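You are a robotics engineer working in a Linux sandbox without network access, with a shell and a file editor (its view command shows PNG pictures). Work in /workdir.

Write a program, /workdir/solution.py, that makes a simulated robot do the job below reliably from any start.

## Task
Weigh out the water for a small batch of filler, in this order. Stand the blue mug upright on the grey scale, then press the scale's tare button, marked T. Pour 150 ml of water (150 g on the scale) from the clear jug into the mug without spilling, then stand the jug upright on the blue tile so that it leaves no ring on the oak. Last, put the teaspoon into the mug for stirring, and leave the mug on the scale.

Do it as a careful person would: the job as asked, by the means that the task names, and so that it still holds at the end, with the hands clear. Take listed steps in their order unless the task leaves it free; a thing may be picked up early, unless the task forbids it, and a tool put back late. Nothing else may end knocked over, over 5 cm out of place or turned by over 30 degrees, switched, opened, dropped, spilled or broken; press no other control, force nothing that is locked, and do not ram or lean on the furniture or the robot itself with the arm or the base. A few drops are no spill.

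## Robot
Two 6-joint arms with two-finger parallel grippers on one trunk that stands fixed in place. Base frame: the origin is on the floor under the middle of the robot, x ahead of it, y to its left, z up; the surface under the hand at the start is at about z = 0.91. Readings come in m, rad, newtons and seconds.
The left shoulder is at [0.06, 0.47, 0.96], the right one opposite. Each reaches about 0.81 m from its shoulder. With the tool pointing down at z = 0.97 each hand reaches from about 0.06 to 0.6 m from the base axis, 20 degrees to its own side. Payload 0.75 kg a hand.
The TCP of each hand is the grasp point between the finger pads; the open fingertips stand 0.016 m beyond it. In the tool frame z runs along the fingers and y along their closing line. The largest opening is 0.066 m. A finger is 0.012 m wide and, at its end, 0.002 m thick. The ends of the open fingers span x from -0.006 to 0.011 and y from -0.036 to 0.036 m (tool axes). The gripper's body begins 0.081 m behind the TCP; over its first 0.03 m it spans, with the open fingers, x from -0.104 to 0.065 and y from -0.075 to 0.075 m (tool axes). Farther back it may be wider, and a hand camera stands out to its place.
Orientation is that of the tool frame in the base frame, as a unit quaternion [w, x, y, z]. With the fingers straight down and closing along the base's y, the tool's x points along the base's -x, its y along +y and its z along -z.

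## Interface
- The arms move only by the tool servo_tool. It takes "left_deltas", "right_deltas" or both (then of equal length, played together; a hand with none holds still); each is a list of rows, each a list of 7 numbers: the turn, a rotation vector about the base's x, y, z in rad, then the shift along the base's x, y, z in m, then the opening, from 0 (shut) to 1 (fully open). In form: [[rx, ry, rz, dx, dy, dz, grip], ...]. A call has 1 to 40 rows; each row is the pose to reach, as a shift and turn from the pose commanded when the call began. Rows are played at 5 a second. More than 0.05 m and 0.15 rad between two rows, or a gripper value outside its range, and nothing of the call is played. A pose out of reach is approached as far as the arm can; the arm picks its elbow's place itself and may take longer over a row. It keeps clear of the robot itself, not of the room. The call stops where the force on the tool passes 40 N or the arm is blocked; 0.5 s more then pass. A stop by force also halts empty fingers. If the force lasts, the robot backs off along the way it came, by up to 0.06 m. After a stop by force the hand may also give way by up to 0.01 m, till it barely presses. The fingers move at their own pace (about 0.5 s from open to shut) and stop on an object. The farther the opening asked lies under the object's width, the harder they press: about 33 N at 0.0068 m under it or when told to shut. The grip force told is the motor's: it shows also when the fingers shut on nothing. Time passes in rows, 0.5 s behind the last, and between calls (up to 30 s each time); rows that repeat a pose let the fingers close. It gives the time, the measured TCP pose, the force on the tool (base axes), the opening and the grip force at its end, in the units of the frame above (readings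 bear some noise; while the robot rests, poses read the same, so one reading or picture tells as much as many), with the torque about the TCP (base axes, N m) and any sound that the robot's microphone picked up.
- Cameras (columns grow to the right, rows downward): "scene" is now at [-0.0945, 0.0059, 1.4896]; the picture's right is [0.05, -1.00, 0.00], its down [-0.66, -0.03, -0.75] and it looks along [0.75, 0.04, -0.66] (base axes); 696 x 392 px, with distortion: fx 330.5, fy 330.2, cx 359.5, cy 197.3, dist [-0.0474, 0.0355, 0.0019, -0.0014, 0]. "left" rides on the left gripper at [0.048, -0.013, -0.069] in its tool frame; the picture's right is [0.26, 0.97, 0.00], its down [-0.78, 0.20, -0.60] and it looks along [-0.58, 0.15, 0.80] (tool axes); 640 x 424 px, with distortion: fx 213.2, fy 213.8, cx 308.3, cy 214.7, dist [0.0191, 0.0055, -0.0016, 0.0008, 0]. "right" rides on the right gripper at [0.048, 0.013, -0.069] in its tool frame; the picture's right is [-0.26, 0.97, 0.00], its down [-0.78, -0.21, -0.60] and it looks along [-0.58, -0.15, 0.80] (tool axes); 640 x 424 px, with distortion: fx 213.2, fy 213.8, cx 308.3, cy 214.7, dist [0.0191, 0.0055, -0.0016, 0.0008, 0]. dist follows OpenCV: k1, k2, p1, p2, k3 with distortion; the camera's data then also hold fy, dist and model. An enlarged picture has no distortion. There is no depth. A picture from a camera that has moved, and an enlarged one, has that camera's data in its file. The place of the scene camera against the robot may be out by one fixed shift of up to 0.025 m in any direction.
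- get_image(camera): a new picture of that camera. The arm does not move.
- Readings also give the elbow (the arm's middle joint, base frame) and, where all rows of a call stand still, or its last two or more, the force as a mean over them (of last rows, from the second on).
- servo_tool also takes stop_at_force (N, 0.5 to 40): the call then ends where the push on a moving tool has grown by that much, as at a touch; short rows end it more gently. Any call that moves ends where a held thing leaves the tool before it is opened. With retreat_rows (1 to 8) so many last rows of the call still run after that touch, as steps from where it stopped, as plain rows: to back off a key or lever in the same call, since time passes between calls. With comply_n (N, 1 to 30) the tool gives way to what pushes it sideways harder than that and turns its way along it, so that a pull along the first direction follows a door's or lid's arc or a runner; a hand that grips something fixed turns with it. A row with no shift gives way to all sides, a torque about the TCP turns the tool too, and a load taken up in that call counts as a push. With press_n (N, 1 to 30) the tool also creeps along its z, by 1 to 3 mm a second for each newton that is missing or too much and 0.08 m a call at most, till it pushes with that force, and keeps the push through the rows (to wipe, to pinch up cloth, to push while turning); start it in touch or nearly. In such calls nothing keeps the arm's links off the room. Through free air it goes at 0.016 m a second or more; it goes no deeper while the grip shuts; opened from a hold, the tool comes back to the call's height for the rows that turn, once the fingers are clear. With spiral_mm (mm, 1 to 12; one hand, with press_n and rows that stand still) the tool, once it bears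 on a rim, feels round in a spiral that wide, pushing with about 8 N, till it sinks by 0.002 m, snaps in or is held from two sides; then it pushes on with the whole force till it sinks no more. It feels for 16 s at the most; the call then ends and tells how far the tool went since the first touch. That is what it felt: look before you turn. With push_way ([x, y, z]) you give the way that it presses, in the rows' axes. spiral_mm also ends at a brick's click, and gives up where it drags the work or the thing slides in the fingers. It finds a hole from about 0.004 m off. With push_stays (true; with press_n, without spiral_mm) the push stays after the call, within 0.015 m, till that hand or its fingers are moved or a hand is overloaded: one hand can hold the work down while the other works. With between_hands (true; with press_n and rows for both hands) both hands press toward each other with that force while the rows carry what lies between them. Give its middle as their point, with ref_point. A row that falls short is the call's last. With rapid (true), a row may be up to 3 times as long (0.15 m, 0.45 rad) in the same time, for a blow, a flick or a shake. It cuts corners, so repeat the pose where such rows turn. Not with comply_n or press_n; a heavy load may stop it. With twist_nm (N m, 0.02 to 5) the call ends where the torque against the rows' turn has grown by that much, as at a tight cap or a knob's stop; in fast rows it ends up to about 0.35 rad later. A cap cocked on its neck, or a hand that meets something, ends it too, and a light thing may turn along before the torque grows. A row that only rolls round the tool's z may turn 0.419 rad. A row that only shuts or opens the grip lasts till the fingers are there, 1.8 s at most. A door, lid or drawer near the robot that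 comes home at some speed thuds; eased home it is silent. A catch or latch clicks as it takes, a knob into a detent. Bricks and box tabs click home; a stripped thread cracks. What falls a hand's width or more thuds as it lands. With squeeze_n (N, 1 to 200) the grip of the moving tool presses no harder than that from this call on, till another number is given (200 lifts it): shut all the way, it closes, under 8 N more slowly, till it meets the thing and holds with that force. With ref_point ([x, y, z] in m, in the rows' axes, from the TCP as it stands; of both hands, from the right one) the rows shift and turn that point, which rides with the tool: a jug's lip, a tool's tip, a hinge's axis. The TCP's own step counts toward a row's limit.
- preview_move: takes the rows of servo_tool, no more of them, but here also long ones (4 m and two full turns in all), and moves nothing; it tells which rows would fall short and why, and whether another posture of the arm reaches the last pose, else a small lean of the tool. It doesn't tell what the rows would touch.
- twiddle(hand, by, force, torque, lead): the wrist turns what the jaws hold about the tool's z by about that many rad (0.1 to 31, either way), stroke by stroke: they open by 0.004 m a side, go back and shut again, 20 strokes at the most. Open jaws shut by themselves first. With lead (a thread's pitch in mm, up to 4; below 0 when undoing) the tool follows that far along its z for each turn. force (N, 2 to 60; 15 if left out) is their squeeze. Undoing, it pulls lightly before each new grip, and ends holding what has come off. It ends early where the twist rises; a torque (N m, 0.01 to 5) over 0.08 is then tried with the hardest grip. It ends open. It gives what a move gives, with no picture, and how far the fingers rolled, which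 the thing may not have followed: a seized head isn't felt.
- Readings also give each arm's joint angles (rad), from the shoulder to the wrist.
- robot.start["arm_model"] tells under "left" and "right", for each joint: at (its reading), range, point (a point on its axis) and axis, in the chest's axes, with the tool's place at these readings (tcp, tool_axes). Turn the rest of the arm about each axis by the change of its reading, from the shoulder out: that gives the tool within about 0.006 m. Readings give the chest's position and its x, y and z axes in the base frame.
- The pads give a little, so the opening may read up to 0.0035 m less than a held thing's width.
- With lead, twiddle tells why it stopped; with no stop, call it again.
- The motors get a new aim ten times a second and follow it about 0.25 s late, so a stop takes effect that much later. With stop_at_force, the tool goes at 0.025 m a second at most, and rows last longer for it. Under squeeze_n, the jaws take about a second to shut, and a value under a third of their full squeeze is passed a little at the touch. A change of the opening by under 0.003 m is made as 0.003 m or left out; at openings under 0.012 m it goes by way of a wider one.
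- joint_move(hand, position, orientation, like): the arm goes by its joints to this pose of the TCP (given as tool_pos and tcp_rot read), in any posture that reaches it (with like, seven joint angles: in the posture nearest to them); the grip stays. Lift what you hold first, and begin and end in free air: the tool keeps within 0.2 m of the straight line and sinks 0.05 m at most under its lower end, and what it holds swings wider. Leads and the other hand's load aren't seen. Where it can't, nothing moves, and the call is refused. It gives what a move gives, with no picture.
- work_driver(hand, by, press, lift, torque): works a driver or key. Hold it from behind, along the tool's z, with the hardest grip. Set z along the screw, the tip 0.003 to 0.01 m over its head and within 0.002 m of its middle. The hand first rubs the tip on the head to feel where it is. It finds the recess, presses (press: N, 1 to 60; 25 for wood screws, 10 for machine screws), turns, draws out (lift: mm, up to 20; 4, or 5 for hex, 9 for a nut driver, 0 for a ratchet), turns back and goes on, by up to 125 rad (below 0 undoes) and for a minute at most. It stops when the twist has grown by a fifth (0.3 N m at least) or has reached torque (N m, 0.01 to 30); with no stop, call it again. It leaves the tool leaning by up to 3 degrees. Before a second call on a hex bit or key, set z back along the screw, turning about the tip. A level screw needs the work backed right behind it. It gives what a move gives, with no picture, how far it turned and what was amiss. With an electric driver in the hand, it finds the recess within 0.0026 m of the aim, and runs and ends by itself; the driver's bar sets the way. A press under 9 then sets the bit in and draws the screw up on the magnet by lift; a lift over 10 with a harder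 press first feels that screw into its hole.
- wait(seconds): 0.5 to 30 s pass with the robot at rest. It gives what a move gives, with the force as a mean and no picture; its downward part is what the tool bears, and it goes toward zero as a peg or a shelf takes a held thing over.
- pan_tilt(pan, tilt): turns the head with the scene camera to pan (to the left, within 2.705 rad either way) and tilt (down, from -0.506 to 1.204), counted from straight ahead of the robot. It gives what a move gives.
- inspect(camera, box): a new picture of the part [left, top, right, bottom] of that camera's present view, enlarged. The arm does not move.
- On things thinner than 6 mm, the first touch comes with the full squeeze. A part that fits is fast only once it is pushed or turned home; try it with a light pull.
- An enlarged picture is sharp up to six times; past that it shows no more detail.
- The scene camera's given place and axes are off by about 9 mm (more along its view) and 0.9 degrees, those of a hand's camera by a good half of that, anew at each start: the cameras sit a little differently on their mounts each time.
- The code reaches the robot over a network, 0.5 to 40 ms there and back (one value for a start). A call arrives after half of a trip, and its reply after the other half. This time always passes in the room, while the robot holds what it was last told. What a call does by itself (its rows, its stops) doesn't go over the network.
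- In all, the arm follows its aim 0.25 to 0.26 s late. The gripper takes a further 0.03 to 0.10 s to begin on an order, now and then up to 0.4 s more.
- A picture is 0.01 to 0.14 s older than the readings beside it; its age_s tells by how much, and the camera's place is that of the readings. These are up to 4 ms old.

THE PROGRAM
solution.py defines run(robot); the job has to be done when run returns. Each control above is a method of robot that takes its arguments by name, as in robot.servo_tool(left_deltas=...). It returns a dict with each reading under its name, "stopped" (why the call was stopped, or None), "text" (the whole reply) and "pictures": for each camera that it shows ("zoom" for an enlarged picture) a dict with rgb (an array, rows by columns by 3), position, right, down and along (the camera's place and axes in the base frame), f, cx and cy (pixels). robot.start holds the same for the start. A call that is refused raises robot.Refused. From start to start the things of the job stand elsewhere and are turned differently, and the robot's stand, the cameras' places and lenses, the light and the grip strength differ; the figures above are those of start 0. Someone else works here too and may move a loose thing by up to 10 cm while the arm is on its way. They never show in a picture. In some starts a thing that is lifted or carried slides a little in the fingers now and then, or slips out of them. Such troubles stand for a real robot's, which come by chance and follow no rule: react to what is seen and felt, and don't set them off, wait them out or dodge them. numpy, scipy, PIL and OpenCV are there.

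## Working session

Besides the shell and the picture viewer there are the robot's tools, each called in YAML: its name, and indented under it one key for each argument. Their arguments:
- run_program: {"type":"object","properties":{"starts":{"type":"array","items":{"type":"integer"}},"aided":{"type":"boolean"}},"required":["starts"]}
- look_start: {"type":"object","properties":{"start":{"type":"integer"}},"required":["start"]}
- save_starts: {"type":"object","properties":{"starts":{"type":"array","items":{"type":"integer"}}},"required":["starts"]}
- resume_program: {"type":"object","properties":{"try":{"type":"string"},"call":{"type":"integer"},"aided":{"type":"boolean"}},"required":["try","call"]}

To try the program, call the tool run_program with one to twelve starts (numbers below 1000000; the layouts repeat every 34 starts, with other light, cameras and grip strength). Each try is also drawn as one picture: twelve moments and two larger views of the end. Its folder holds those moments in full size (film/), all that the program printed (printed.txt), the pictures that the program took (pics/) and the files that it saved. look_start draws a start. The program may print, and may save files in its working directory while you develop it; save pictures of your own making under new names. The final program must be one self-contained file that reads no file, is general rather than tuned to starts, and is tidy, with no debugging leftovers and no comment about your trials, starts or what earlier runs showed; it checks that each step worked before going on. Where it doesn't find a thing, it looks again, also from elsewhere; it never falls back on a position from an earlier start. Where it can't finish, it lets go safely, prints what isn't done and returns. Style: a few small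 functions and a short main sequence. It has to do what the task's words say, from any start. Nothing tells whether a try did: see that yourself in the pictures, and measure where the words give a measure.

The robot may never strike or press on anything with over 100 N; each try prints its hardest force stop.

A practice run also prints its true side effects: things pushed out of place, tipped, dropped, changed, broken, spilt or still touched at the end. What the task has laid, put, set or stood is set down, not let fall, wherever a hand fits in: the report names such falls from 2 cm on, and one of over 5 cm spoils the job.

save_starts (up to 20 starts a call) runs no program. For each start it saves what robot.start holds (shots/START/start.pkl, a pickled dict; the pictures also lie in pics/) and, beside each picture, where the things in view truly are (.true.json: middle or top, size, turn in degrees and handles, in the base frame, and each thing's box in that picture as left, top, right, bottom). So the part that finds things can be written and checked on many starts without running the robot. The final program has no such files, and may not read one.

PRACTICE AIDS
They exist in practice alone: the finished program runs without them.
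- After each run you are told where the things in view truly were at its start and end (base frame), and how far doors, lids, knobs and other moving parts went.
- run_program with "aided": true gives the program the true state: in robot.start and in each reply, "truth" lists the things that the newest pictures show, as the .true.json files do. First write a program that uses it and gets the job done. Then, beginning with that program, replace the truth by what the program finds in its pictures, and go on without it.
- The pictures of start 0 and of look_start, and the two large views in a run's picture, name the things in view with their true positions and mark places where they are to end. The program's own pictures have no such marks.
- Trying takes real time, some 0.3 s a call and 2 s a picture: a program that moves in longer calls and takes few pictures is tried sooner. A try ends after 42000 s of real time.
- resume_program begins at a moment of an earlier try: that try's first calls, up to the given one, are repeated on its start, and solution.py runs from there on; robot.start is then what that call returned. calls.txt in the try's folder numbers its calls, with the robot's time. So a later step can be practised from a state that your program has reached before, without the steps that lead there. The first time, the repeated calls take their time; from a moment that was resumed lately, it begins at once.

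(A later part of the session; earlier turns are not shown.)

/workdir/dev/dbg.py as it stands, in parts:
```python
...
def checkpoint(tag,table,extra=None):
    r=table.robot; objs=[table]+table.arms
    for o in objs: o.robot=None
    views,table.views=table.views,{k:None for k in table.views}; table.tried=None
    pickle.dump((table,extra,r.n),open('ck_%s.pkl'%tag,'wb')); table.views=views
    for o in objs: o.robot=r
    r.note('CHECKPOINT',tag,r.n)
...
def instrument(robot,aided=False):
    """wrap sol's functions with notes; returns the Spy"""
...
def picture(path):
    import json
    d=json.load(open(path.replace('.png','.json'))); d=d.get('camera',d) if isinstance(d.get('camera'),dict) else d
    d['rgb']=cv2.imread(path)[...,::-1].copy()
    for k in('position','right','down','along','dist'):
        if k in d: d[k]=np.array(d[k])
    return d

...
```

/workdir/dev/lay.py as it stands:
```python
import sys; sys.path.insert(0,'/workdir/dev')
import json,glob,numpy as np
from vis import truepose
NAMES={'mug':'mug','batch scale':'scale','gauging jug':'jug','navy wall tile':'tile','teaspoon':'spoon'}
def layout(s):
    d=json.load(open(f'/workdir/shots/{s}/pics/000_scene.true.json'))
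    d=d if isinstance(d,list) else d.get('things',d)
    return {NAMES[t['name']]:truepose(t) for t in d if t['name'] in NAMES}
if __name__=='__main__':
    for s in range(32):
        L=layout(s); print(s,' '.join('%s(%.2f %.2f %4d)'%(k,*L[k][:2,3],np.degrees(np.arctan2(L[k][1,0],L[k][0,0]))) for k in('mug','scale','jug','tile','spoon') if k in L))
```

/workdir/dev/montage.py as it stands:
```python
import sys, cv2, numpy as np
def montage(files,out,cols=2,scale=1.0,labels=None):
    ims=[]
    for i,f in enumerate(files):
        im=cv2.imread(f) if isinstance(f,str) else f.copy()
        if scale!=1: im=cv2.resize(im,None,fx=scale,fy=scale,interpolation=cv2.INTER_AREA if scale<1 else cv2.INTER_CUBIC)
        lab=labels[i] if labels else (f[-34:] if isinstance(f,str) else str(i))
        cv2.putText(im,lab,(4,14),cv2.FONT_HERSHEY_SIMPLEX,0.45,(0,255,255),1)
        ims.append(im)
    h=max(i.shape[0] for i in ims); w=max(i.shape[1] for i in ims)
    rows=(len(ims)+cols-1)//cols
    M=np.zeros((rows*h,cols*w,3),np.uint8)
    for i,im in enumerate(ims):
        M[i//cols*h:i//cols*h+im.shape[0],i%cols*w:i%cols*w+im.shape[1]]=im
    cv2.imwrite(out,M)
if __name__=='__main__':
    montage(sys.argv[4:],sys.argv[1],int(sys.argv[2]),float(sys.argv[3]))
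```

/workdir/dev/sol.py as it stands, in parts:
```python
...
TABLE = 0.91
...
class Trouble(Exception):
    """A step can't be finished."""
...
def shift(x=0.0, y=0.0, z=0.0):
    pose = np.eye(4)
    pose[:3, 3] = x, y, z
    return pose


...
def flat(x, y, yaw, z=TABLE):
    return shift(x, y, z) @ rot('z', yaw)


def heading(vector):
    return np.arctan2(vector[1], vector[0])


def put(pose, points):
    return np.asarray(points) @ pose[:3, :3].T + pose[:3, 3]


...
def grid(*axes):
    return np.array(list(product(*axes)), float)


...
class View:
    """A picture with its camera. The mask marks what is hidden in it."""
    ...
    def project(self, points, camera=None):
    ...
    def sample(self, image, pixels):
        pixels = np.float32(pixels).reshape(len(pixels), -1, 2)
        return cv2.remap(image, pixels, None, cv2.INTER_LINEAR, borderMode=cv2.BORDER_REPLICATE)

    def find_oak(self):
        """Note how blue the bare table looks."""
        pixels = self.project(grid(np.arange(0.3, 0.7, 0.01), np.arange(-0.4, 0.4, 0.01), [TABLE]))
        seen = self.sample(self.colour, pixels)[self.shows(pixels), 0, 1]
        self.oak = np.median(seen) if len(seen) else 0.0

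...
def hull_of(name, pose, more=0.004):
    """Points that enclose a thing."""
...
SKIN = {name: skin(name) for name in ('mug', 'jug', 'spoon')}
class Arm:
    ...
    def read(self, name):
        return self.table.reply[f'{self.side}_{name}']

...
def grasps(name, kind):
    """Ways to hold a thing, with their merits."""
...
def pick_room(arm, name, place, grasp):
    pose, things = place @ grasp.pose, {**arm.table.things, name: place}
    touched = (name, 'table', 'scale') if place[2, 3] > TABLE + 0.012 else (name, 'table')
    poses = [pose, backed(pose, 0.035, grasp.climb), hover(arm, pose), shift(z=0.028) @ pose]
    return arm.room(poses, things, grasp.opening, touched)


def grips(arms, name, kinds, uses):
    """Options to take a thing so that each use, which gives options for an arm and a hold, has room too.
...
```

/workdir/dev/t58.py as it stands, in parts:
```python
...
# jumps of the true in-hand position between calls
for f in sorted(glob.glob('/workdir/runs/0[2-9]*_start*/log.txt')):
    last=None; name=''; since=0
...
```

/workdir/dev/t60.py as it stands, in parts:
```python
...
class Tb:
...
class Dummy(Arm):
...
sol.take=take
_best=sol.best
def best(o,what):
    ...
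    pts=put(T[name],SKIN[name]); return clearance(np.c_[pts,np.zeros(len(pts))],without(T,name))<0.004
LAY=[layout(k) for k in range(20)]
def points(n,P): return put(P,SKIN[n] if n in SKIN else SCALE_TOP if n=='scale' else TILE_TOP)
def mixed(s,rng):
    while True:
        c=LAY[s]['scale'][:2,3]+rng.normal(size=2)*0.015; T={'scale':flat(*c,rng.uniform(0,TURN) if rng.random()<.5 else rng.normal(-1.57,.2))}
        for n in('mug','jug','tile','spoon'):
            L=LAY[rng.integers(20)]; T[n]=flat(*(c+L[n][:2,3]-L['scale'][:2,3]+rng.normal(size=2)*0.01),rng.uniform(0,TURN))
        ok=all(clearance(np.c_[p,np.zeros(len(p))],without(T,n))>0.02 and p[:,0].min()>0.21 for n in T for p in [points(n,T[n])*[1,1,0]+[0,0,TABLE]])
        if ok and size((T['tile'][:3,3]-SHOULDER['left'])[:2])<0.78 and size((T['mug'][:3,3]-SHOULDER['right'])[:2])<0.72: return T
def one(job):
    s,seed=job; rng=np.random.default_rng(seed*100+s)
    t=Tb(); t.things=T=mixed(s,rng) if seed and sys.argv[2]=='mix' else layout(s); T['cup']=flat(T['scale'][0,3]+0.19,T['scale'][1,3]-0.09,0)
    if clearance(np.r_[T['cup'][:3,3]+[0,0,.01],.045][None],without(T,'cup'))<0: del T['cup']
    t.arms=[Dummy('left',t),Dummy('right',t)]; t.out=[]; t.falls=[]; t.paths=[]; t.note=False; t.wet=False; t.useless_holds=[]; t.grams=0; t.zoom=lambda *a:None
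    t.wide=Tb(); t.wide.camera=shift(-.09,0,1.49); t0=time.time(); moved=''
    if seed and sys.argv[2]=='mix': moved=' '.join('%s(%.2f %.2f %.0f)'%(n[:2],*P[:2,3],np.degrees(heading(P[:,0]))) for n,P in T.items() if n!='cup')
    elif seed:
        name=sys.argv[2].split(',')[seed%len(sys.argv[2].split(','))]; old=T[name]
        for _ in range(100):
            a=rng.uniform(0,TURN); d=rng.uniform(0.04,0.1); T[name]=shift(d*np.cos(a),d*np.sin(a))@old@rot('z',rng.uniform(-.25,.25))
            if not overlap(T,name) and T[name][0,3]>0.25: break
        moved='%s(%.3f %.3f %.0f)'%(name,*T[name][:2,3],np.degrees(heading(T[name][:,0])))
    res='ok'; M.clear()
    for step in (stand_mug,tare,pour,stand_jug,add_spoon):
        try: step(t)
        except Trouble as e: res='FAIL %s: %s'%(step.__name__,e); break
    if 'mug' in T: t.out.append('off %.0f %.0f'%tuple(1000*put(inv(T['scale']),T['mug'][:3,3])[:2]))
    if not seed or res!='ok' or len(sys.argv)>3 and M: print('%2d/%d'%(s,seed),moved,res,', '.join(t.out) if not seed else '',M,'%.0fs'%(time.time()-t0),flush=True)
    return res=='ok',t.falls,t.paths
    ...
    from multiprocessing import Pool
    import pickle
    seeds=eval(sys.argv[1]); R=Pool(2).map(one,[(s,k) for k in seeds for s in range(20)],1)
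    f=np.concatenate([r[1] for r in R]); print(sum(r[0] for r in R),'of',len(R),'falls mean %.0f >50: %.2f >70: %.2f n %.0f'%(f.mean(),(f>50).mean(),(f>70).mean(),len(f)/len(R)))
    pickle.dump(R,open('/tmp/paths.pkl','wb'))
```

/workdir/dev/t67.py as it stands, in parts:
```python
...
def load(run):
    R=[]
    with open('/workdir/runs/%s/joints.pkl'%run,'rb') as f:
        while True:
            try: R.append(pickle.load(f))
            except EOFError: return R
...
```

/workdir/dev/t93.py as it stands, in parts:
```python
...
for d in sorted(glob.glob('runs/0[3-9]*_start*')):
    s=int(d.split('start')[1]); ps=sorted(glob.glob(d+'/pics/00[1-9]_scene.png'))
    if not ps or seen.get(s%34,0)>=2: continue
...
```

```bash
cd /workdir; cat > dev/t94.py <<'E'
import sys,glob,re,pickle; sys.path.insert(0,'dev')
from sol import *; import dbg
from lay import layout
res={}; ims=[]
for d in sorted(glob.glob('runs/0[2-9]*_start*')):
    s=int(d.split('start')[1]); ps=sorted(glob.glob(d+'/pics/00[1-9]_scene.png'))
    if not ps: continue
    v=View(dbg.picture(ps[0]))
    if abs(v.camera[1,2])>0.04 or s%34>31: continue
    v.find_oak(); L=layout(s%34)
    xs=np.arange(0.12,L['scale'][0,3]-0.13,0.005)
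    spots=grid(xs,np.arange(-0.4,0.3,0.01),[TABLE]).reshape(len(xs),-1,3)
    b=np.median(v.sample(v.colour[...,1],v.project(spots)),1)-v.oak
    e=xs[b>0.22].max(initial=0.1); k=int(np.argmin(abs(xs-e)))
    res.setdefault(s%34,[]).append((e,b[k+3:].max(initial=-1),b[max(k-8,0):max(k-2,1)].min()))
    if len(res[s%34])==1:
        im=v.rgb.copy()
        for x,c in((e,(255,0,0)),(e+0.04,(0,255,0))):
            p=v.project(grid([x],np.arange(-0.4,0.5,0.02),[TABLE])).astype(int)
            for q in p: cv2.circle(im,tuple(map(int,q)),1,c,-1)
        cv2.imwrite('/tmp/edge_%02d.png'%(s%34),(np.clip((im/255.)**0.6,0,1)*255).astype('uint8')[170:,100:600,::-1])
for k in sorted(res):
    r=np.array(res[k]); L=layout(k)
    near=min(put(L[n],SKIN[n])[:,0].min() for n in SKIN)
    print(k,len(r),'edge %.3f..%.3f in %.2f out %.2f'%(r[:,0].min(),r[:,0].max(),r[:,1].max(),r[:,2].min()),'near %.3f scale %.3f'%(near,L['scale'][0,3]))
pickle.dump({k:float(np.median(np.array(r)[:,0]))+0.04 for k,r in res.items()},open('dev/edges.pkl','wb'))
E
OMP_NUM_THREADS=1 python dev/t94.py; python dev/montage.py /tmp/m.png 3 1.0 /tmp/edge_0[1246].png /tmp/edge_1[58].png /tmp/edge_2[03467].png /tmp/edge_31.png
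```

```text
0 8 edge 0.220..0.240 in 0.08 out 0.38 near 0.257 scale 0.541
1 12 edge 0.205..0.240 in 0.10 out 0.43 near 0.397 scale 0.650
2 6 edge 0.200..0.240 in 0.11 out 0.39 near 0.259 scale 0.541
3 10 edge 0.265..0.280 in 0.05 out 0.53 near 0.304 scale 0.580
4 11 edge 0.215..0.250 in 0.10 out 0.43 near 0.424 scale 0.647
5 7 edge 0.250..0.275 in 0.08 out 0.46 near 0.321 scale 0.580
6 6 edge 0.210..0.235 in 0.19 out 0.42 near 0.244 scale 0.455
7 7 edge 0.210..0.225 in 0.06 out 0.40 near 0.315 scale 0.537
8 8 edge 0.305..0.340 in 0.03 out 0.57 near 0.376 scale 0.630
9 6 edge 0.215..0.225 in 0.07 out 0.42 near 0.258 scale 0.555
10 9 edge 0.210..0.235 in 0.06 out 0.39 near 0.236 scale 0.542
11 6 edge 0.250..0.295 in 0.06 out 0.48 near 0.302 scale 0.568
12 7 edge 0.260..0.290 in 0.11 out 0.38 near 0.360 scale 0.584
13 8 edge 0.220..0.245 in 0.11 out 0.40 near 0.356 scale 0.544
14 7 edge 0.210..0.395 in 0.21 out 0.01 near 0.260 scale 0.526
15 5 edge 0.225..0.235 in 0.08 out 0.39 near 0.277 scale 0.438
16 5 edge 0.210..0.235 in 0.05 out 0.35 near 0.344 scale 0.535
17 7 edge 0.195..0.240 in 0.13 out 0.45 near 0.373 scale 0.615
18 7 edge 0.305..0.320 in 0.05 out 0.64 near 0.378 scale 0.640
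19 8 edge 0.200..0.260 in 0.10 out 0.45 near 0.309 scale 0.537
20 1 edge 0.220..0.220 in 0.06 out 0.52 near 0.319 scale 0.530
21 1 edge 0.235..0.235 in 0.05 out 0.45 near 0.313 scale 0.533
22 1 edge 0.225..0.225 in 0.02 out 0.37 near 0.335 scale 0.527
23 1 edge 0.265..0.265 in 0.02 out 0.56 near 0.298 scale 0.619
24 1 edge 0.265..0.265 in 0.09 out 0.64 near 0.273 scale 0.582
25 1 edge 0.235..0.235 in 0.02 out 0.47 near 0.285 scale 0.501
26 1 edge 0.370..0.370 in -0.03 out 0.52 near 0.403 scale 0.600
27 1 edge 0.270..0.270 in 0.06 out 0.59 near 0.338 scale 0.606
28 1 edge 0.230..0.230 in 0.07 out 0.34 near 0.294 scale 0.530
29 1 edge 0.205..0.205 in 0.14 out 0.40 near 0.245 scale 0.530
30 1 edge 0.235..0.235 in 0.07 out 0.51 near 0.280 scale 0.500
31 1 edge 0.275..0.275 in 0.05 out 0.62 near 0.381 scale 0.580
```

View /tmp/m.png

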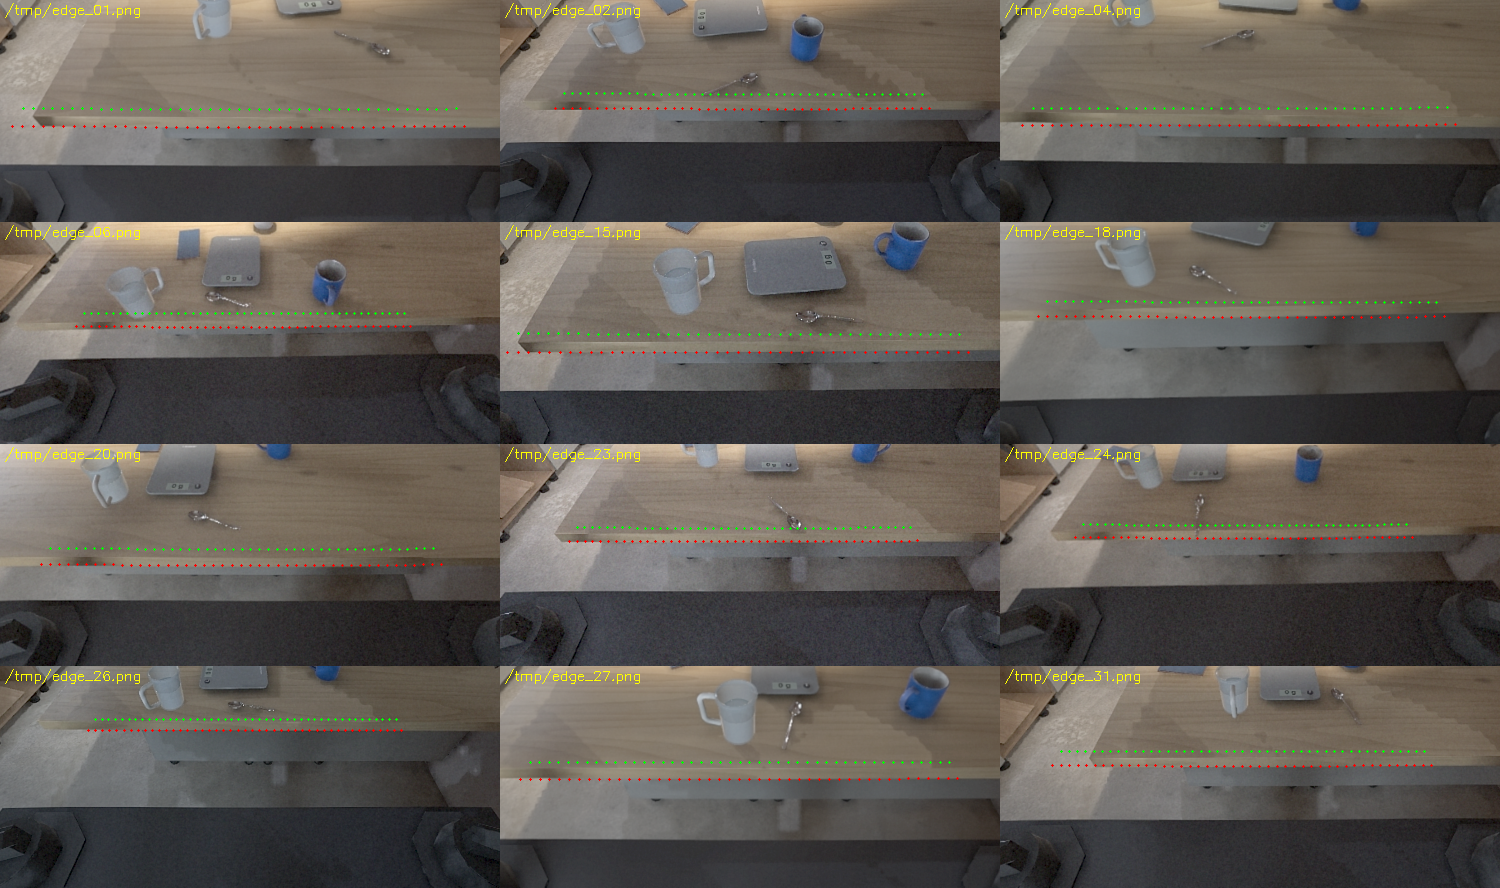

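```bash
cd /workdir; cp -r parts dev/parts_ctx14; python - <<'E'
import re
s=open('dev/t60.py').read()
s=s.replace("LAY=[layout(k) for k in range(20)]","import pickle\nLAY=[layout(k) for k in range(32)]; EDGE={k:v-0.015 for k,v in pickle.load(open('/workdir/dev/edges.pkl','rb')).items()}\nSEL=eval(os.environ.get('SEL','range(32)'))")
s=s.replace("rng.integers(20)","rng.integers(32)").replace("p[:,0].min()>0.21","p[:,0].min()>EDGE[s]-0.01").replace("for s in range(20)],1)","for s in SEL],1)")
s=s.replace("T[name][0,3]>0.25","hull_of(name,T[name],0)[:,0].min()>EDGE[s]-0.01")
s=s.replace("t.grams=0;","t.grams=0; t.edge=EDGE[s];")
s=s.replace("_best=sol.best","""_set=sol.set_down
def set_down(a,place,support=None,*k):
    n=a.load
    if not support:
        a.table.out.append('-> (%.2f %.2f %.0f)'%(*place[:2,3],np.degrees(heading(place[:,0]))))
        if hull_of(n,place,-0.01)[:,0].min()<a.table.edge: raise Trouble('OFF THE EDGE '+n)
    _set(a,place,support,*k)
sol.set_down=set_down
_best=sol.best""")
s=s.replace("', '.join(t.out) if not seed else ''","', '.join(t.out) if not seed or res!='ok' else ''")
open('dev/t60.py','w').write(s)
E
SEL="range(20,32)" OMP_NUM_THREADS=1 python dev/t60.py "[0]"
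```

```text
21/0  ok r mug p0.90, -> (0.54 -0.22 -84), n19 22/22, r mug p0.75, n24 32/41, l jug p0.70 loop-1.72, n20 32/53, n13 35/41, l spoon p1.40, off 0 14 ['sedi:3'] 7s
20/0  ok r mug p0.75, -> (0.50 -0.09 160), n19 22/22, l mug p0.60, n19 31/41, l jug p0.35 loop+1.72, n14 39/53, n31 31/41, l spoon p1.40, off 0 14 [] 8s
23/0  ok r mug p0.75, n24 32/41, l jug p0.35 loop-1.72, n8 29/53, n12 29/41, r spoon p1.57, off -28 -21 [] 5s
22/0  ok r mug p0.90, n20 33/41, l jug p0.50 loop+1.72, n26 34/53, n38 30/41, r spoon p1.40, off 0 14 [] 6s
24/0  FAIL stand_mug: there is no way to take the mug r mug p1.20, -> (0.50 -0.16 -116), n26 22/22, r mug p1.45, -> (0.50 -0.16 -116), off 349 -95 ['tamu:-1000'] 6s
25/0  ok r mug p0.90, n18 35/41, l jug p0.50 loop+1.72, n20 36/53, n31 36/41, l spoon p1.40, off 0 14 [] 6s
27/0  ok r mug p0.75, n38 29/41, l jug p0.35 loop-1.72, n24 24/53, n9 31/38, r spoon p1.40, off -35 -21 [] 6s
26/0  ok r mug p1.20, -> (0.54 -0.28 159), n25 22/22, r mug p0.60, n20 32/41, l jug p0.50 loop-1.72, n20 30/53, n10 36/41, r spoon p1.20, off 0 14 [] 8s
29/0  ok r mug p0.90, -> (0.48 -0.12 -83), n20 22/22, r mug p0.60, n15 32/41, l jug p0.70 loop-1.72, n15 33/53, n18 33/41, l spoon p1.40, off 42 0 [] 7s
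28/0  ok r mug p0.75, n25 31/41, l jug p1.45, -> (0.44 0.28 124), n32 22/22, l jug p0.35 loop-1.72, n14 29/53, n15 30/41, l spoon p1.20, off 0 14 [] 12s
30/0  ok r mug p0.60, n24 31/41, l jug p0.70 loop+1.72, n28 28/53, n19 36/45, l spoon p1.40, off -0 14 [] 6s
31/0  ok r mug p0.90, n18 36/41, l jug p0.50 loop+1.72, n18 36/53, n38 32/41, r spoon p1.40, off -14 -28 [] 6s
11 of 12 falls mean 30 >50: 0.01 >70: 0.00 n 69
```

```bash
cd /workdir; for s in 23 26 24; do echo "== $s"; cat runs/060_start$s/printed.txt; done; diff -q dev/sol.py solution.py; cat > dev/t95.py <<'E'
import sys; sys.argv=['x','[0]']; sys.path.insert(0,'/workdir/dev')
import importlib.util, re
src=open('/workdir/dev/t60.py').read().split("if __name__")[0]; exec(src)
def mk(s):
    t=Tb(); t.things=T=layout(s); T['cup']=flat(T['scale'][0,3]+0.19,T['scale'][1,3]-0.09,0)
    t.arms=[Dummy('left',t),Dummy('right',t)]; t.out=[]; t.falls=[]; t.paths=[]; t.note=False; t.wet=False; t.useless_holds=[]; t.grams=0; t.edge=EDGE[s]; t.zoom=lambda *a:None
    t.wide=Tb(); t.wide.camera=shift(-.09,0,1.49); return t
if __name__=='__main__':
    t=mk(23)
    for mx,my in((0.598,-0.022),(0.604,-0.024),(0.61,-0.03),(0.615,-0.035)):
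      for off in(0,0.005,0.01,-0.005,-0.01):
        t.things['mug']=flat(mx,my,-1.8,TABLE+0.018); t.arms[0].offset=np.r_[off*.7,-off*.7,0,0,0,0]
        t0=time.time(); o=list(grips(t.arms,'jug',['loop'],[pours,tile_places]))
        print(mx,my,off,'%.1fs'%(time.time()-t0),' '.join('%.0f'%(1000*m) for m,_,_ in o[:12]),'|',' '.join('%.0f'%(1000*pick_room(t.arms[0],'jug',t.things['jug'],g)) for g,_ in grasps('jug','loop')))
E
OMP_NUM_THREADS=1 python dev/t95.py
```

```text
== 23
Trying to pour the water: there is no way to take the jug.
Trying to pour the water: there is no way to take the jug.
Trying to pour the water: there is no way to take the jug.
Trying to pour the water: there is no way to take the jug.
Done, with 145 g of water in the mug.
== 26
Trying to put the teaspoon into the mug: there is no way to take the spoon.
Trying to put the teaspoon into the mug: there is no way to take the spoon.
Trying to put the teaspoon into the mug: there is no way to take the spoon.
Trying to put the teaspoon into the mug: there is no way to take the spoon.
Trying to put the teaspoon into the mug: there is no way to take the spoon.
Trying to put the teaspoon into the mug: there is no way to take the spoon.
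Trying to put the teaspoon into the mug: there is no way to take the spoon.
Trying to put the teaspoon into the mug: there is no way to take the spoon.
Not done: put the teaspoon into the mug
== 24
Trying to stand the mug on the scale: the mug is no longer where it was.
Trying to stand the mug on the scale: there is no way to take the mug.
Trying to stand the mug on the scale: there is no way to take the mug.
Trying to stand the mug on the scale: there is no way to take the mug.
Trying to stand the mug on the scale: there is no way to take the mug.
Trying to stand the mug on the scale: there is no way to take the mug.
Trying to stand the mug on the scale: there is no way to take the mug.
Trying to stand the mug on the scale: there is no way to take the mug.
Not done: stand the mug on the scale; tare the scale; pour the water; stand the jug on the tile; put the teaspoon into the mug
0.598 -0.022 0 0.5s 12 6 3 -52 -27 4 -180 -171 -155 -161 -154 -139 | 12 6 20 -52 -27 11 -180 -171 -155 -161 -154 -139
0.598 -0.022 0.005 0.5s 13 5 2 -54 -48 4 -176 -167 -151 -157 -150 -135 | 13 5 19 -54 -48 11 -176 -167 -151 -157 -150 -135
0.598 -0.022 0.01 0.5s 13 5 4 -53 -47 5 -171 -163 -146 -153 -146 -131 | 13 5 18 -53 -47 10 -171 -163 -146 -153 -146 -131
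0.598 -0.022 -0.005 0.5s 12 6 -1000 -50 -19 3 -184 -176 -159 -165 -158 -144 | 12 6 20 -50 -19 12 -184 -176 -159 -165 -158 -144
0.598 -0.022 -0.01 0.4s 12 6 -1000 -49 -19 2 -188 -180 -164 -170 -162 -148 | 12 6 21 -49 -19 13 -188 -180 -164 -170 -162 -148
0.604 -0.024 0 0.5s 12 6 -1000 -52 -27 3 -180 -171 -155 -161 -154 -139 | 12 6 20 -52 -27 11 -180 -171 -155 -161 -154 -139
0.604 -0.024 0.005 0.5s 13 5 3 -54 -48 3 -176 -167 -151 -157 -150 -135 | 13 5 19 -54 -48 11 -176 -167 -151 -157 -150 -135
0.604 -0.024 0.01 0.5s 13 5 3 -53 -47 4 -171 -163 -146 -153 -146 -131 | 13 5 18 -53 -47 10 -171 -163 -146 -153 -146 -131
0.604 -0.024 -0.005 0.5s 12 6 -1000 -50 -19 -1000 -184 -176 -159 -165 -158 -144 | 12 6 20 -50 -19 12 -184 -176 -159 -165 -158 -144
0.604 -0.024 -0.01 0.5s 12 5 -1000 -49 -19 -1000 -188 -180 -164 -170 -162 -148 | 12 6 21 -49 -19 13 -188 -180 -164 -170 -162 -148
0.61 -0.03 0 0.5s 12 5 -1000 -52 -27 -1000 -180 -171 -155 -161 -154 -139 | 12 6 20 -52 -27 11 -180 -171 -155 -161 -154 -139
0.61 -0.03 0.005 0.5s 13 5 -1000 -54 -48 2 -176 -167 -151 -157 -150 -135 | 13 5 19 -54 -48 11 -176 -167 -151 -157 -150 -135
0.61 -0.03 0.01 0.5s 13 5 -1000 -53 -47 3 -171 -163 -146 -153 -146 -131 | 13 5 18 -53 -47 10 -171 -163 -146 -153 -146 -131
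0.61 -0.03 -0.005 0.5s 12 4 -1000 -50 -19 -1000 -184 -176 -159 -165 -158 -144 | 12 6 20 -50 -19 12 -184 -176 -159 -165 -158 -144
0.61 -0.03 -0.01 0.4s 12 4 -1000 -49 -19 -1000 -188 -180 -164 -170 -162 -148 | 12 6 21 -49 -19 13 -188 -180 -164 -170 -162 -148
0.615 -0.035 0 0.5s 12 4 -1000 -52 -27 -1000 -180 -171 -155 -161 -154 -139 | 12 6 20 -52 -27 11 -180 -171 -155 -161 -154 -139
0.615 -0.035 0.005 0.5s 13 5 -1000 -54 -48 -1000 -176 -167 -151 -157 -150 -135 | 13 5 19 -54 -48 11 -176 -167 -151 -157 -150 -135
0.615 -0.035 0.01 0.5s 13 5 -1000 -53 -47 -1000 -171 -163 -146 -153 -146 -131 | 13 5 18 -53 -47 10 -171 -163 -146 -153 -146 -131
0.615 -0.035 -0.005 0.4s 12 3 -1000 -50 -19 -1000 -184 -176 -159 -165 -158 -144 | 12 6 20 -50 -19 12 -184 -176 -159 -165 -158 -144
0.615 -0.035 -0.01 0.4s 9 2 -1000 -49 -19 -1000 -188 -180 -164 -170 -162 -148 | 12 6 21 -49 -19 13 -188 -180 -164 -170 -162 -148
```

```bash
cd /workdir; cat dev/test_full.py; head -40 dev/replay.py; cat dev/dbg.py | head -60; ls runs/060_start23 runs/060_start23/film; ls runs/060_start23/pics | wc -l; sed -n 1,30p runs/060_start23/calls.txt
```

```text
import sys; sys.path.insert(0,'/workdir/dev')
import dbg, sol
def run(robot): sol.run(dbg.instrument(robot,'truth' in robot.start))
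"""replay logged steps offline and save the tracking cases: replay.py SOLDIR RUNGLOB"""
import sys,glob,re,pickle,os,json
sys.path[:0]=[sys.argv[1],'/workdir/dev']
import sol; from sol import *
import importlib; dbg=importlib.import_module('dbg')
class Diverged(BaseException): pass
class Fake:
    def __init__(s,run):
        s.log=open(run+'/log.txt').read().split('\n'); s.calls=[]
        pics={c:sorted(glob.glob(run+'/pics/*_%s.png'%c),key=lambda p:int(p.split('/')[-1].split('_')[0])) for c in('left','right','zoom')}
        J={}; f=open(run+'/joints.pkl','rb')
        while True:
            try: d=pickle.load(f); J[d['n']]=d
            except EOFError: break
        for c in('left','right'):
            n=sum(bool(re.match(r'\d+ get_image.* '+c,l)) for l in s.log); pics[c]=pics[c][len(pics[c])-n:]
        for i,l in enumerate(s.log):
            m=re.match(r'(\d+) (\w+)',l)
            if not m: continue
            n,k=int(m.group(1)),m.group(2); c=l.split()[-1]
            if k=='inspect': s.calls.append((n,k,c,pics['zoom'].pop(0),i))
            elif k=='get_image' and c!='scene': s.calls.append((n,k,c,pics[c].pop(0),i))
            elif k=='servo_tool' and n in J: s.calls.append((n,k,J[n]['side'],(J[n],l),i))
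    def seek(s,n,reply): s.q=[c for c in s.calls if c[0]>n]; s.reply=dict(reply)
    def next(s,k,c):
        if not s.q or s.q[0][1:3]!=(k,c): raise Diverged((k,c,s.q[:1] and s.q[0][:3]))
        s.last=s.q.pop(0); return s.last[3]
    def inspect(s,camera,box): return dict(pictures=dict(zoom=dbg.picture(s.next('inspect',camera))))
    def get_image(s,camera): return dict(pictures={camera:dbg.picture(s.next('get_image',camera))})
    def wait(s,seconds): return s.reply
    def servo_tool(s,**k):
        side=list(k)[0].split('_')[0]; d,l=s.next('servo_tool',side); P=links(side,d['q'])[2]; r=s.reply=dict(s.reply)
        r[side+'_tool_pos']=P[:3,3]; r[side+'_tcp_rot']=np.roll(Rotation.from_matrix(P[:3,:3]).as_quat(),1); r[side+'_force']=d['F']
        r[side+'_grip_width']=float(re.search(r' w(\S+)',l).group(1))/1000; r['stopped']=d['stop']; r['text']=''; s.hline=l; return r
sol.time.sleep=lambda t:None
CASES=[]; S={}
_vh=Arm.vessel_hold; _reg=sol.register
def reg(views,things,pivot,cov):
    if len(views)==2 and 'first' not in S: S['first']=(views,things,pivot,cov)
    return _reg(views,things,pivot,cov)
import sys; sys.path.insert(0,'/workdir/dev')
import sol, numpy as np, cv2, pickle, time
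T0=time.time()
from sol import *
np.set_printoptions(precision=1,suppress=True,linewidth=200)
N={'mug':'mug','scale':'batch scale','jug':'gauging jug','tile':'navy wall tile','spoon':'teaspoon'}
def tpose(t):
    c=np.array(t['centre']); yaw=np.radians(t['yaw']); off={'mug':0.019,'gauging jug':0.023}.get(t['name'],0)
    return flat(c[0]-off*np.cos(yaw),c[1]-off*np.sin(yaw),yaw,t['foot_top_z'][0])
def truths(robot): return {t['name']:t for t in robot.get_image(camera='scene').get('truth',[])}
def align(things,tr):
    ns=[n for n in('mug','scale','jug','tile') if N[n] in tr]
    A=np.array([things[n][:2,3] for n in ns]); B=np.array([tpose(tr[N[n]])[:2,3] for n in ns])
    a,b=A-A.mean(0),B-B.mean(0); th=np.arctan2((a[:,0]*b[:,1]-a[:,1]*b[:,0]).sum(),(a*b).sum())
    return shift(*B.mean(0))@rot('z',th)@shift(*-A.mean(0))
MID=dict(mug=[.019,0,.0475],jug=[.023,0,.06],spoon=[0,0,.007],scale=[0,0,.009],tile=[0,0,.004])
def compare(robot,A,name,P,tag=''):
    t=truths(robot).get(N[name])
    if t: P=A@P; print('   #',tag,name,'belief-truth',1000*(put(P,MID[name])-t['centre']),'yaw %.0f/%.0f tilt %.1f/%.0f'%(np.degrees(heading(P[:,0])),t['yaw'],np.degrees(np.arccos(min(1,P[2,2]))),t['tilt']))

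class Spy:
    """logs all calls into log.txt"""
    def __init__(s,robot,n=0):
        s.r,s.start,s.Refused,s.n,s.f=robot,robot.start,robot.Refused,n,open('log.txt','w',buffering=1)
    def note(s,*a): print('  ',*a,file=s.f)
    table=None
    def __getattr__(s,m):
        def call(**k):
            r=getattr(s.r,m)(**k); s.n+=1; line='%d %s'%(s.n,m)
            if 'time' in r: s.t=r['time']; line+=' t%.1f'%r['time']
            if 'camera' in k: line+=' '+k['camera']
            for side in('left','right'):
                if side+'_deltas' in k:
                    line+=' %s n%d p%s F%s w%.1f'%(side[0],len(k[side+'_deltas']),1000*np.array(r[side+'_tool_pos']),np.array(r[side+'_force']),1000*r[side+'_grip_width'])
            if m=='servo_tool' and 'truth' in r and getattr(s,'table',None):
                for a in s.table.arms:
                    t={t['name']:t for t in r['truth']}.get(N.get(a.load))
                    if t and a.side+'_deltas' in k:
                        P=shift(*r[a.side+'_tool_pos']); P[:3,:3]=Rotation.from_quat(np.roll(r[a.side+'_tcp_rot'],-1)).as_matrix()
                        line+=' H%s t%d f%d'%(np.round(1000*put(inv(P),t['centre'])).astype(int),t['tilt'],1000*t['foot_top_z'][0])
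            if m=='servo_tool' and getattr(s,'table',None):
                for a in s.table.arms:
                    if a.side+'_deltas' in k:
                        P=shift(*r[a.side+'_tool_pos']); P[:3,:3]=Rotation.from_quat(np.roll(r[a.side+'_tcp_rot'],-1)).as_matrix()
                        cmd=[solve(a.side,nudge(a.sent,np.roll(np.array(row[:6]),3))) for row in k[a.side+'_deltas']]
                        with open('joints.pkl','ab') as f: pickle.dump(dict(n=s.n,side=a.side,cmd=np.array(cmd),q=solve(a.side,P),raw=r.get(a.side+'_joint angles'),F=r[a.side+'_force'],M=r[a.side+'_moment'],load=a.load,stop=r.get('stopped'),goal=a.goal,sag=a.sag.copy(),slack=a.slack.copy()),f)
            if r.get('stopped'): line+=' STOP '+str(r['stopped'])+' '+str([(k,v) for k,v in r.items() if 'sound' in k or 'grip_force' in k])
            for l in r.get('text','').split('\n'):
                if 'sound' in l or 'heard' in l: line+=' | '+l
            print(line,file=s.f); return r
        return call
def checkpoint(tag,table,extra=None):
    r=table.robot; objs=[table]+table.arms
    for o in objs: o.robot=None
    views,table.views=table.views,{k:None for k in table.views}; table.tried=None
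    pickle.dump((table,extra,r.n),open('ck_%s.pkl'%tag,'wb')); table.views=views
    for o in objs: o.robot=r
    r.note('CHECKPOINT',tag,r.n)
def restore(path,robot):
    table,extra,n=pickle.load(open(path,'rb')); robot=Spy(robot,n)
runs/060_start23:
calls.txt
film
film.png
pics
printed.txt
solution.py

runs/060_start23/film:
00_0s.png
01_32s.png
02_80s.png
03_106s.png
04_134s.png
05_194s.png
06_246s.png
07_341s.png
08_428s.png
09_533s.png
10_745s.png
11_787s.png
552
1 2.7 s servo_tool
2 10.5 s servo_tool
3 11.6 s pan_tilt
4 11.6 s get_image
5 11.6 s inspect
6 12.0 s inspect
7 12.2 s inspect
8 12.3 s inspect
9 12.4 s inspect
10 12.5 s inspect
11 12.6 s inspect
12 12.7 s inspect
13 12.8 s inspect
14 12.9 s inspect
15 13.1 s inspect
16 13.2 s inspect
17 13.4 s inspect
18 13.4 s inspect
19 13.5 s inspect
20 13.5 s inspect
21 13.9 s inspect
22 19.7 s servo_tool
23 19.8 s get_image
24 23.8 s servo_tool
25 23.8 s get_image
26 32.4 s servo_tool
27 37.9 s servo_tool
28 37.9 s get_image
29 41.6 s servo_tool
30 41.6 s get_image
```

```bash
cd /workdir; sed -n 60,140p dev/dbg.py; grep -n "get_image\|inspect" runs/060_start23/calls.txt | awk '$2>170 && $2<560' | wc -l; ls runs/060_start23/pics/*_left.png | tr '\n' ' ' | sed 's#runs/060_start23/pics/##g'; python dev/montage.py /tmp/m.png 3 0.8 runs/060_start23/film/0[4-9]*.png
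```

```text
    table,extra,n=pickle.load(open(path,'rb')); robot=Spy(robot,n)
    for o in [table]+table.arms: o.robot=robot
    return robot,table,extra
def overlay(view,items,fn,scale=1):
    im=cv2.resize(view.rgb,None,fx=scale,fy=scale)[...,::-1].copy()
    for (name,pose),c in zip(items,[(0,255,0),(0,0,255),(255,0,255),(0,255,255)]*3):
        e=edges_of(name,pose,view.camera); e=e[e[:,2]<5]
        for p in view.project(e[:,:3]): cv2.circle(im,(int((p[0]+.5)*scale),int((p[1]+.5)*scale)),1,c,-1)
    m=cv2.resize(view.mask,im.shape[1::-1],interpolation=0)>0; im[m]=im[m]*0.6+np.array([0,40,0])
    cv2.imwrite(fn,im)

def instrument(robot,aided=False):
    """wrap sol's functions with notes; returns the Spy"""
    spy=robot if isinstance(robot,Spy) else Spy(robot); S={}
    def wrap(obj,name,show=None,before=False):
        f=getattr(obj,name)
        def g(*a,**k):
            if before: spy.note('>>',name,*[x for x in a if isinstance(x,str)])
            r=f(*a,**k)
            if show: spy.note('--',name,show(r,*a))
            return r
        g.__doc__=f.__doc__; setattr(obj,name,g)
    def xy(P): return '(%.0f %.0f %.0f y%.0f t%.0f)'%(*(1000*P[:3,3]),np.degrees(heading(P[:,0])),np.degrees(np.arccos(min(1,P[2,2]))))
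    wrap(sol,'match',lambda r,v,n,p:'%s %s'%(n,r and round(r,2)))
    wrap(sol,'read_display',lambda r,*a:'%.2f %d'%r)
    wrap(sol,'register',lambda r,v,t,p,c:'%s n%d %s'%(list(t) if len(t)==1 else '',r[2],1000*gap(shift(*p),r[0]@shift(*p))))
    wrap(sol,'locate',lambda r,v,n,*a:'%s %s %.2f'%(n,xy(r[0]),r[1]))
    wrap(Table,'search',lambda r,t,n,e,*_:'%s %s'%(n,r and xy(t.things[n])))
    wrap(Table,'update',lambda r,t,n:'%s %s %s'%(n,r,xy(t.things[n])))
    def tr(r,a):
        P=a.pose()@a.hold; o='%.0f '%(1000*r)+xy(P)
        if aided and 'A' in S:
            t=truths(spy).get(N[a.load]); P=S['A']@P
            if t: o+=' ERR %s yaw %.0f tilt %.0f'%(1000*(put(P,MID[a.load])-t['centre']),t['yaw'],t['tilt'])
        return o
    wrap(Arm,'track',tr); wrap(Arm,'descend',lambda r,a,p,*_:1000*gap(p,a.pose()))
    for n in('take','set_down','release','put_back','recover','bring_round','stream','weigh','watch'): wrap(sol,n,None,True)
    sp=sol.spin
    def spin(views,name,pose,*a):
        r=sp(views,name,pose,*a)
        if len(views)>1: pickle.dump((views,name,pose),open('spin_%d.pkl'%spy.n,'wb')); spy.note('-- spin',name,xy(pose),xy(r))
        return r
    sol.spin=spin
    at=sol.attempt
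    def attempt(step,table):
        spy.note('== STEP',step.__doc__,'wall %.0f cpu %.0f'%(time.time()-T0,time.process_time()))
        if aided and 'A' not in S and len(table.things)>3: S['A']=align(table.things,truths(spy))
        spy.table=table; checkpoint(step.__name__,table); return at(step,table)
    sol.attempt=attempt
    return spy
def resume(robot,run,tag,aided=False):
    spy,table,_=restore('/workdir/runs/%s/ck_%s.pkl'%(run,tag),robot); instrument(spy,aided)
    steps=[survey,stand_mug,tare,pour,stand_jug,add_spoon]; steps=steps[[s.__name__ for s in steps].index(tag):]
    return table,steps
def picture(path):
    import json
    d=json.load(open(path.replace('.png','.json'))); d=d.get('camera',d) if isinstance(d.get('camera'),dict) else d
    d['rgb']=cv2.imread(path)[...,::-1].copy()
    for k in('position','right','down','along','dist'):
        if k in d: d[k]=np.array(d[k])
    return d

def adopt(table,robot):
    for a in table.arms:
        table.reply=robot.start; a.sent=a.reading(); a.relax(); a.opening=a.width(); a.load=None
124
000_left.png 025_left.png 027_left.png 170_left.png 175_left.png 180_left.png 184_left.png 192_left.png 211_left.png 219_left.png 225_left.png 228_left.png 239_left.png 272_left.png 278_left.png 285_left.png 288_left.png 299_left.png 314_left.png 319_left.png 328_left.png 333_left.png 341_left.png 372_left.png 380_left.png 385_left.png 388_left.png 397_left.png 412_left.png 416_left.png 419_left.png 422_left.png 430_left.png 458_left.png 464_left.png 467_left.png 470_left.png 478_left.png 495_left.png 498_left.png 501_left.png 504_left.png 513_left.png 542_left.png 548_left.png 551_left.png 554_left.png 562_left.png 579_left.png 585_left.png 588_left.png 591_left.png 602_left.png 603_left.png 612_left.png 686_left.png 687_left.png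 
```

View /tmp/m.png

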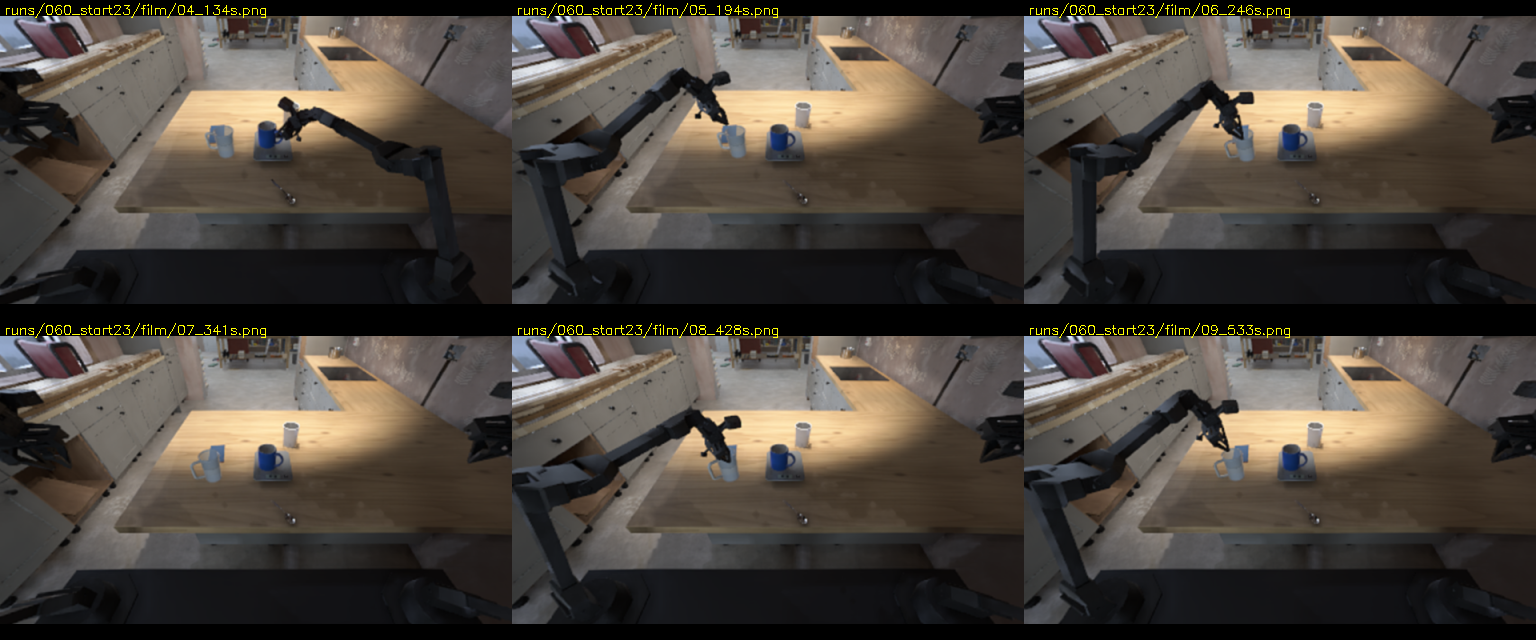

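```bash
cd /workdir; cat > solution.py <<'E'
import sys; sys.path.insert(0,'/workdir/dev')
import dbg, sol
class End(BaseException): pass
def run(robot):
    spy=dbg.instrument(robot,'truth' in robot.start); br=sol.bring_round
    def bring_round(table,name,*a):
        if name!='mug': dbg.checkpoint('round',table); print('bring_round',name); raise End
        return br(table,name,*a)
    sol.bring_round=bring_round
    try: sol.run(spy)
    except End: pass
E
```

```text
(no output)
```

run_program:
  starts: [23,26]
  aided: true

```text
start 23: the program ran to its end; ended at 173 s after 137 calls; force stops 0; side effects: none; picture: runs/062_start23/film.png
truly, at the start (base frame, m): mug middle [0.596, -0.382, 0.957], turned -95.0 degrees; batch scale middle [0.619, -0.05, 0.919], turned -90.0 degrees; batch scale tare button middle [0.533, -0.105, 0.929], slid to -0.0 (shut 0.0, open 0.002); gauging jug middle [0.578, 0.179, 0.97], turned 86.0 degrees; navy wall tile middle [0.722, 0.228, 0.914], turned 7.0 degrees; teaspoon middle [0.357, -0.077, 0.917], turned -147.0 degrees
truly, at the end (base frame, m): mug middle [0.595, -0.041, 0.975], turned -117.0 degrees; batch scale middle [0.619, -0.05, 0.919], turned -90.0 degrees; batch scale tare button middle [0.533, -0.105, 0.929], slid to -0.0 (shut 0.0, open 0.002); gauging jug middle [0.578, 0.179, 0.97], turned 86.0 degrees; navy wall tile middle [0.722, 0.228, 0.914], turned 7.0 degrees; teaspoon middle [0.357, -0.077, 0.917], turned -147.0 degrees
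truly, parts that move: batch scale tare button slides from 0 (shut) to 2 (open) mm: -0 at the start, -0 to 2 on the way, -0 at the end
bring_round jug

start 26: the program ran to its end; ended at 308 s after 305 calls; force stops 0; side effects: none; picture: runs/062_start26/film.png
truly, at the start (base frame, m): mug middle [0.611, -0.236, 0.957], turned 75.0 degrees; batch scale middle [0.6, 0.063, 0.919], turned -178.0 degrees; gauging jug middle [0.45, 0.258, 0.97], turned 140.0 degrees; navy wall tile middle [0.739, 0.265, 0.914], turned -164.0 degrees; teaspoon middle [0.443, 0.004, 0.917], turned 84.0 degrees
truly, at the end (base frame, m): mug middle [0.592, 0.04, 0.975], turned -134.0 degrees; batch scale middle [0.6, 0.063, 0.919], turned -178.0 degrees; batch scale tare button middle [0.542, 0.147, 0.929], slid to -0.0 (shut 0.0, open 0.002); gauging jug middle [0.727, 0.28, 0.978], turned 117.0 degrees; navy wall tile middle [0.739, 0.265, 0.914], turned -164.0 degrees; teaspoon middle [0.443, 0.004, 0.917], turned 84.0 degrees
truly, parts that move: batch scale tare button slides from 0 (shut) to 2 (open) mm: -0 at the start, -0 to 2 on the way, -0 at the end
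bring_round spoon
```

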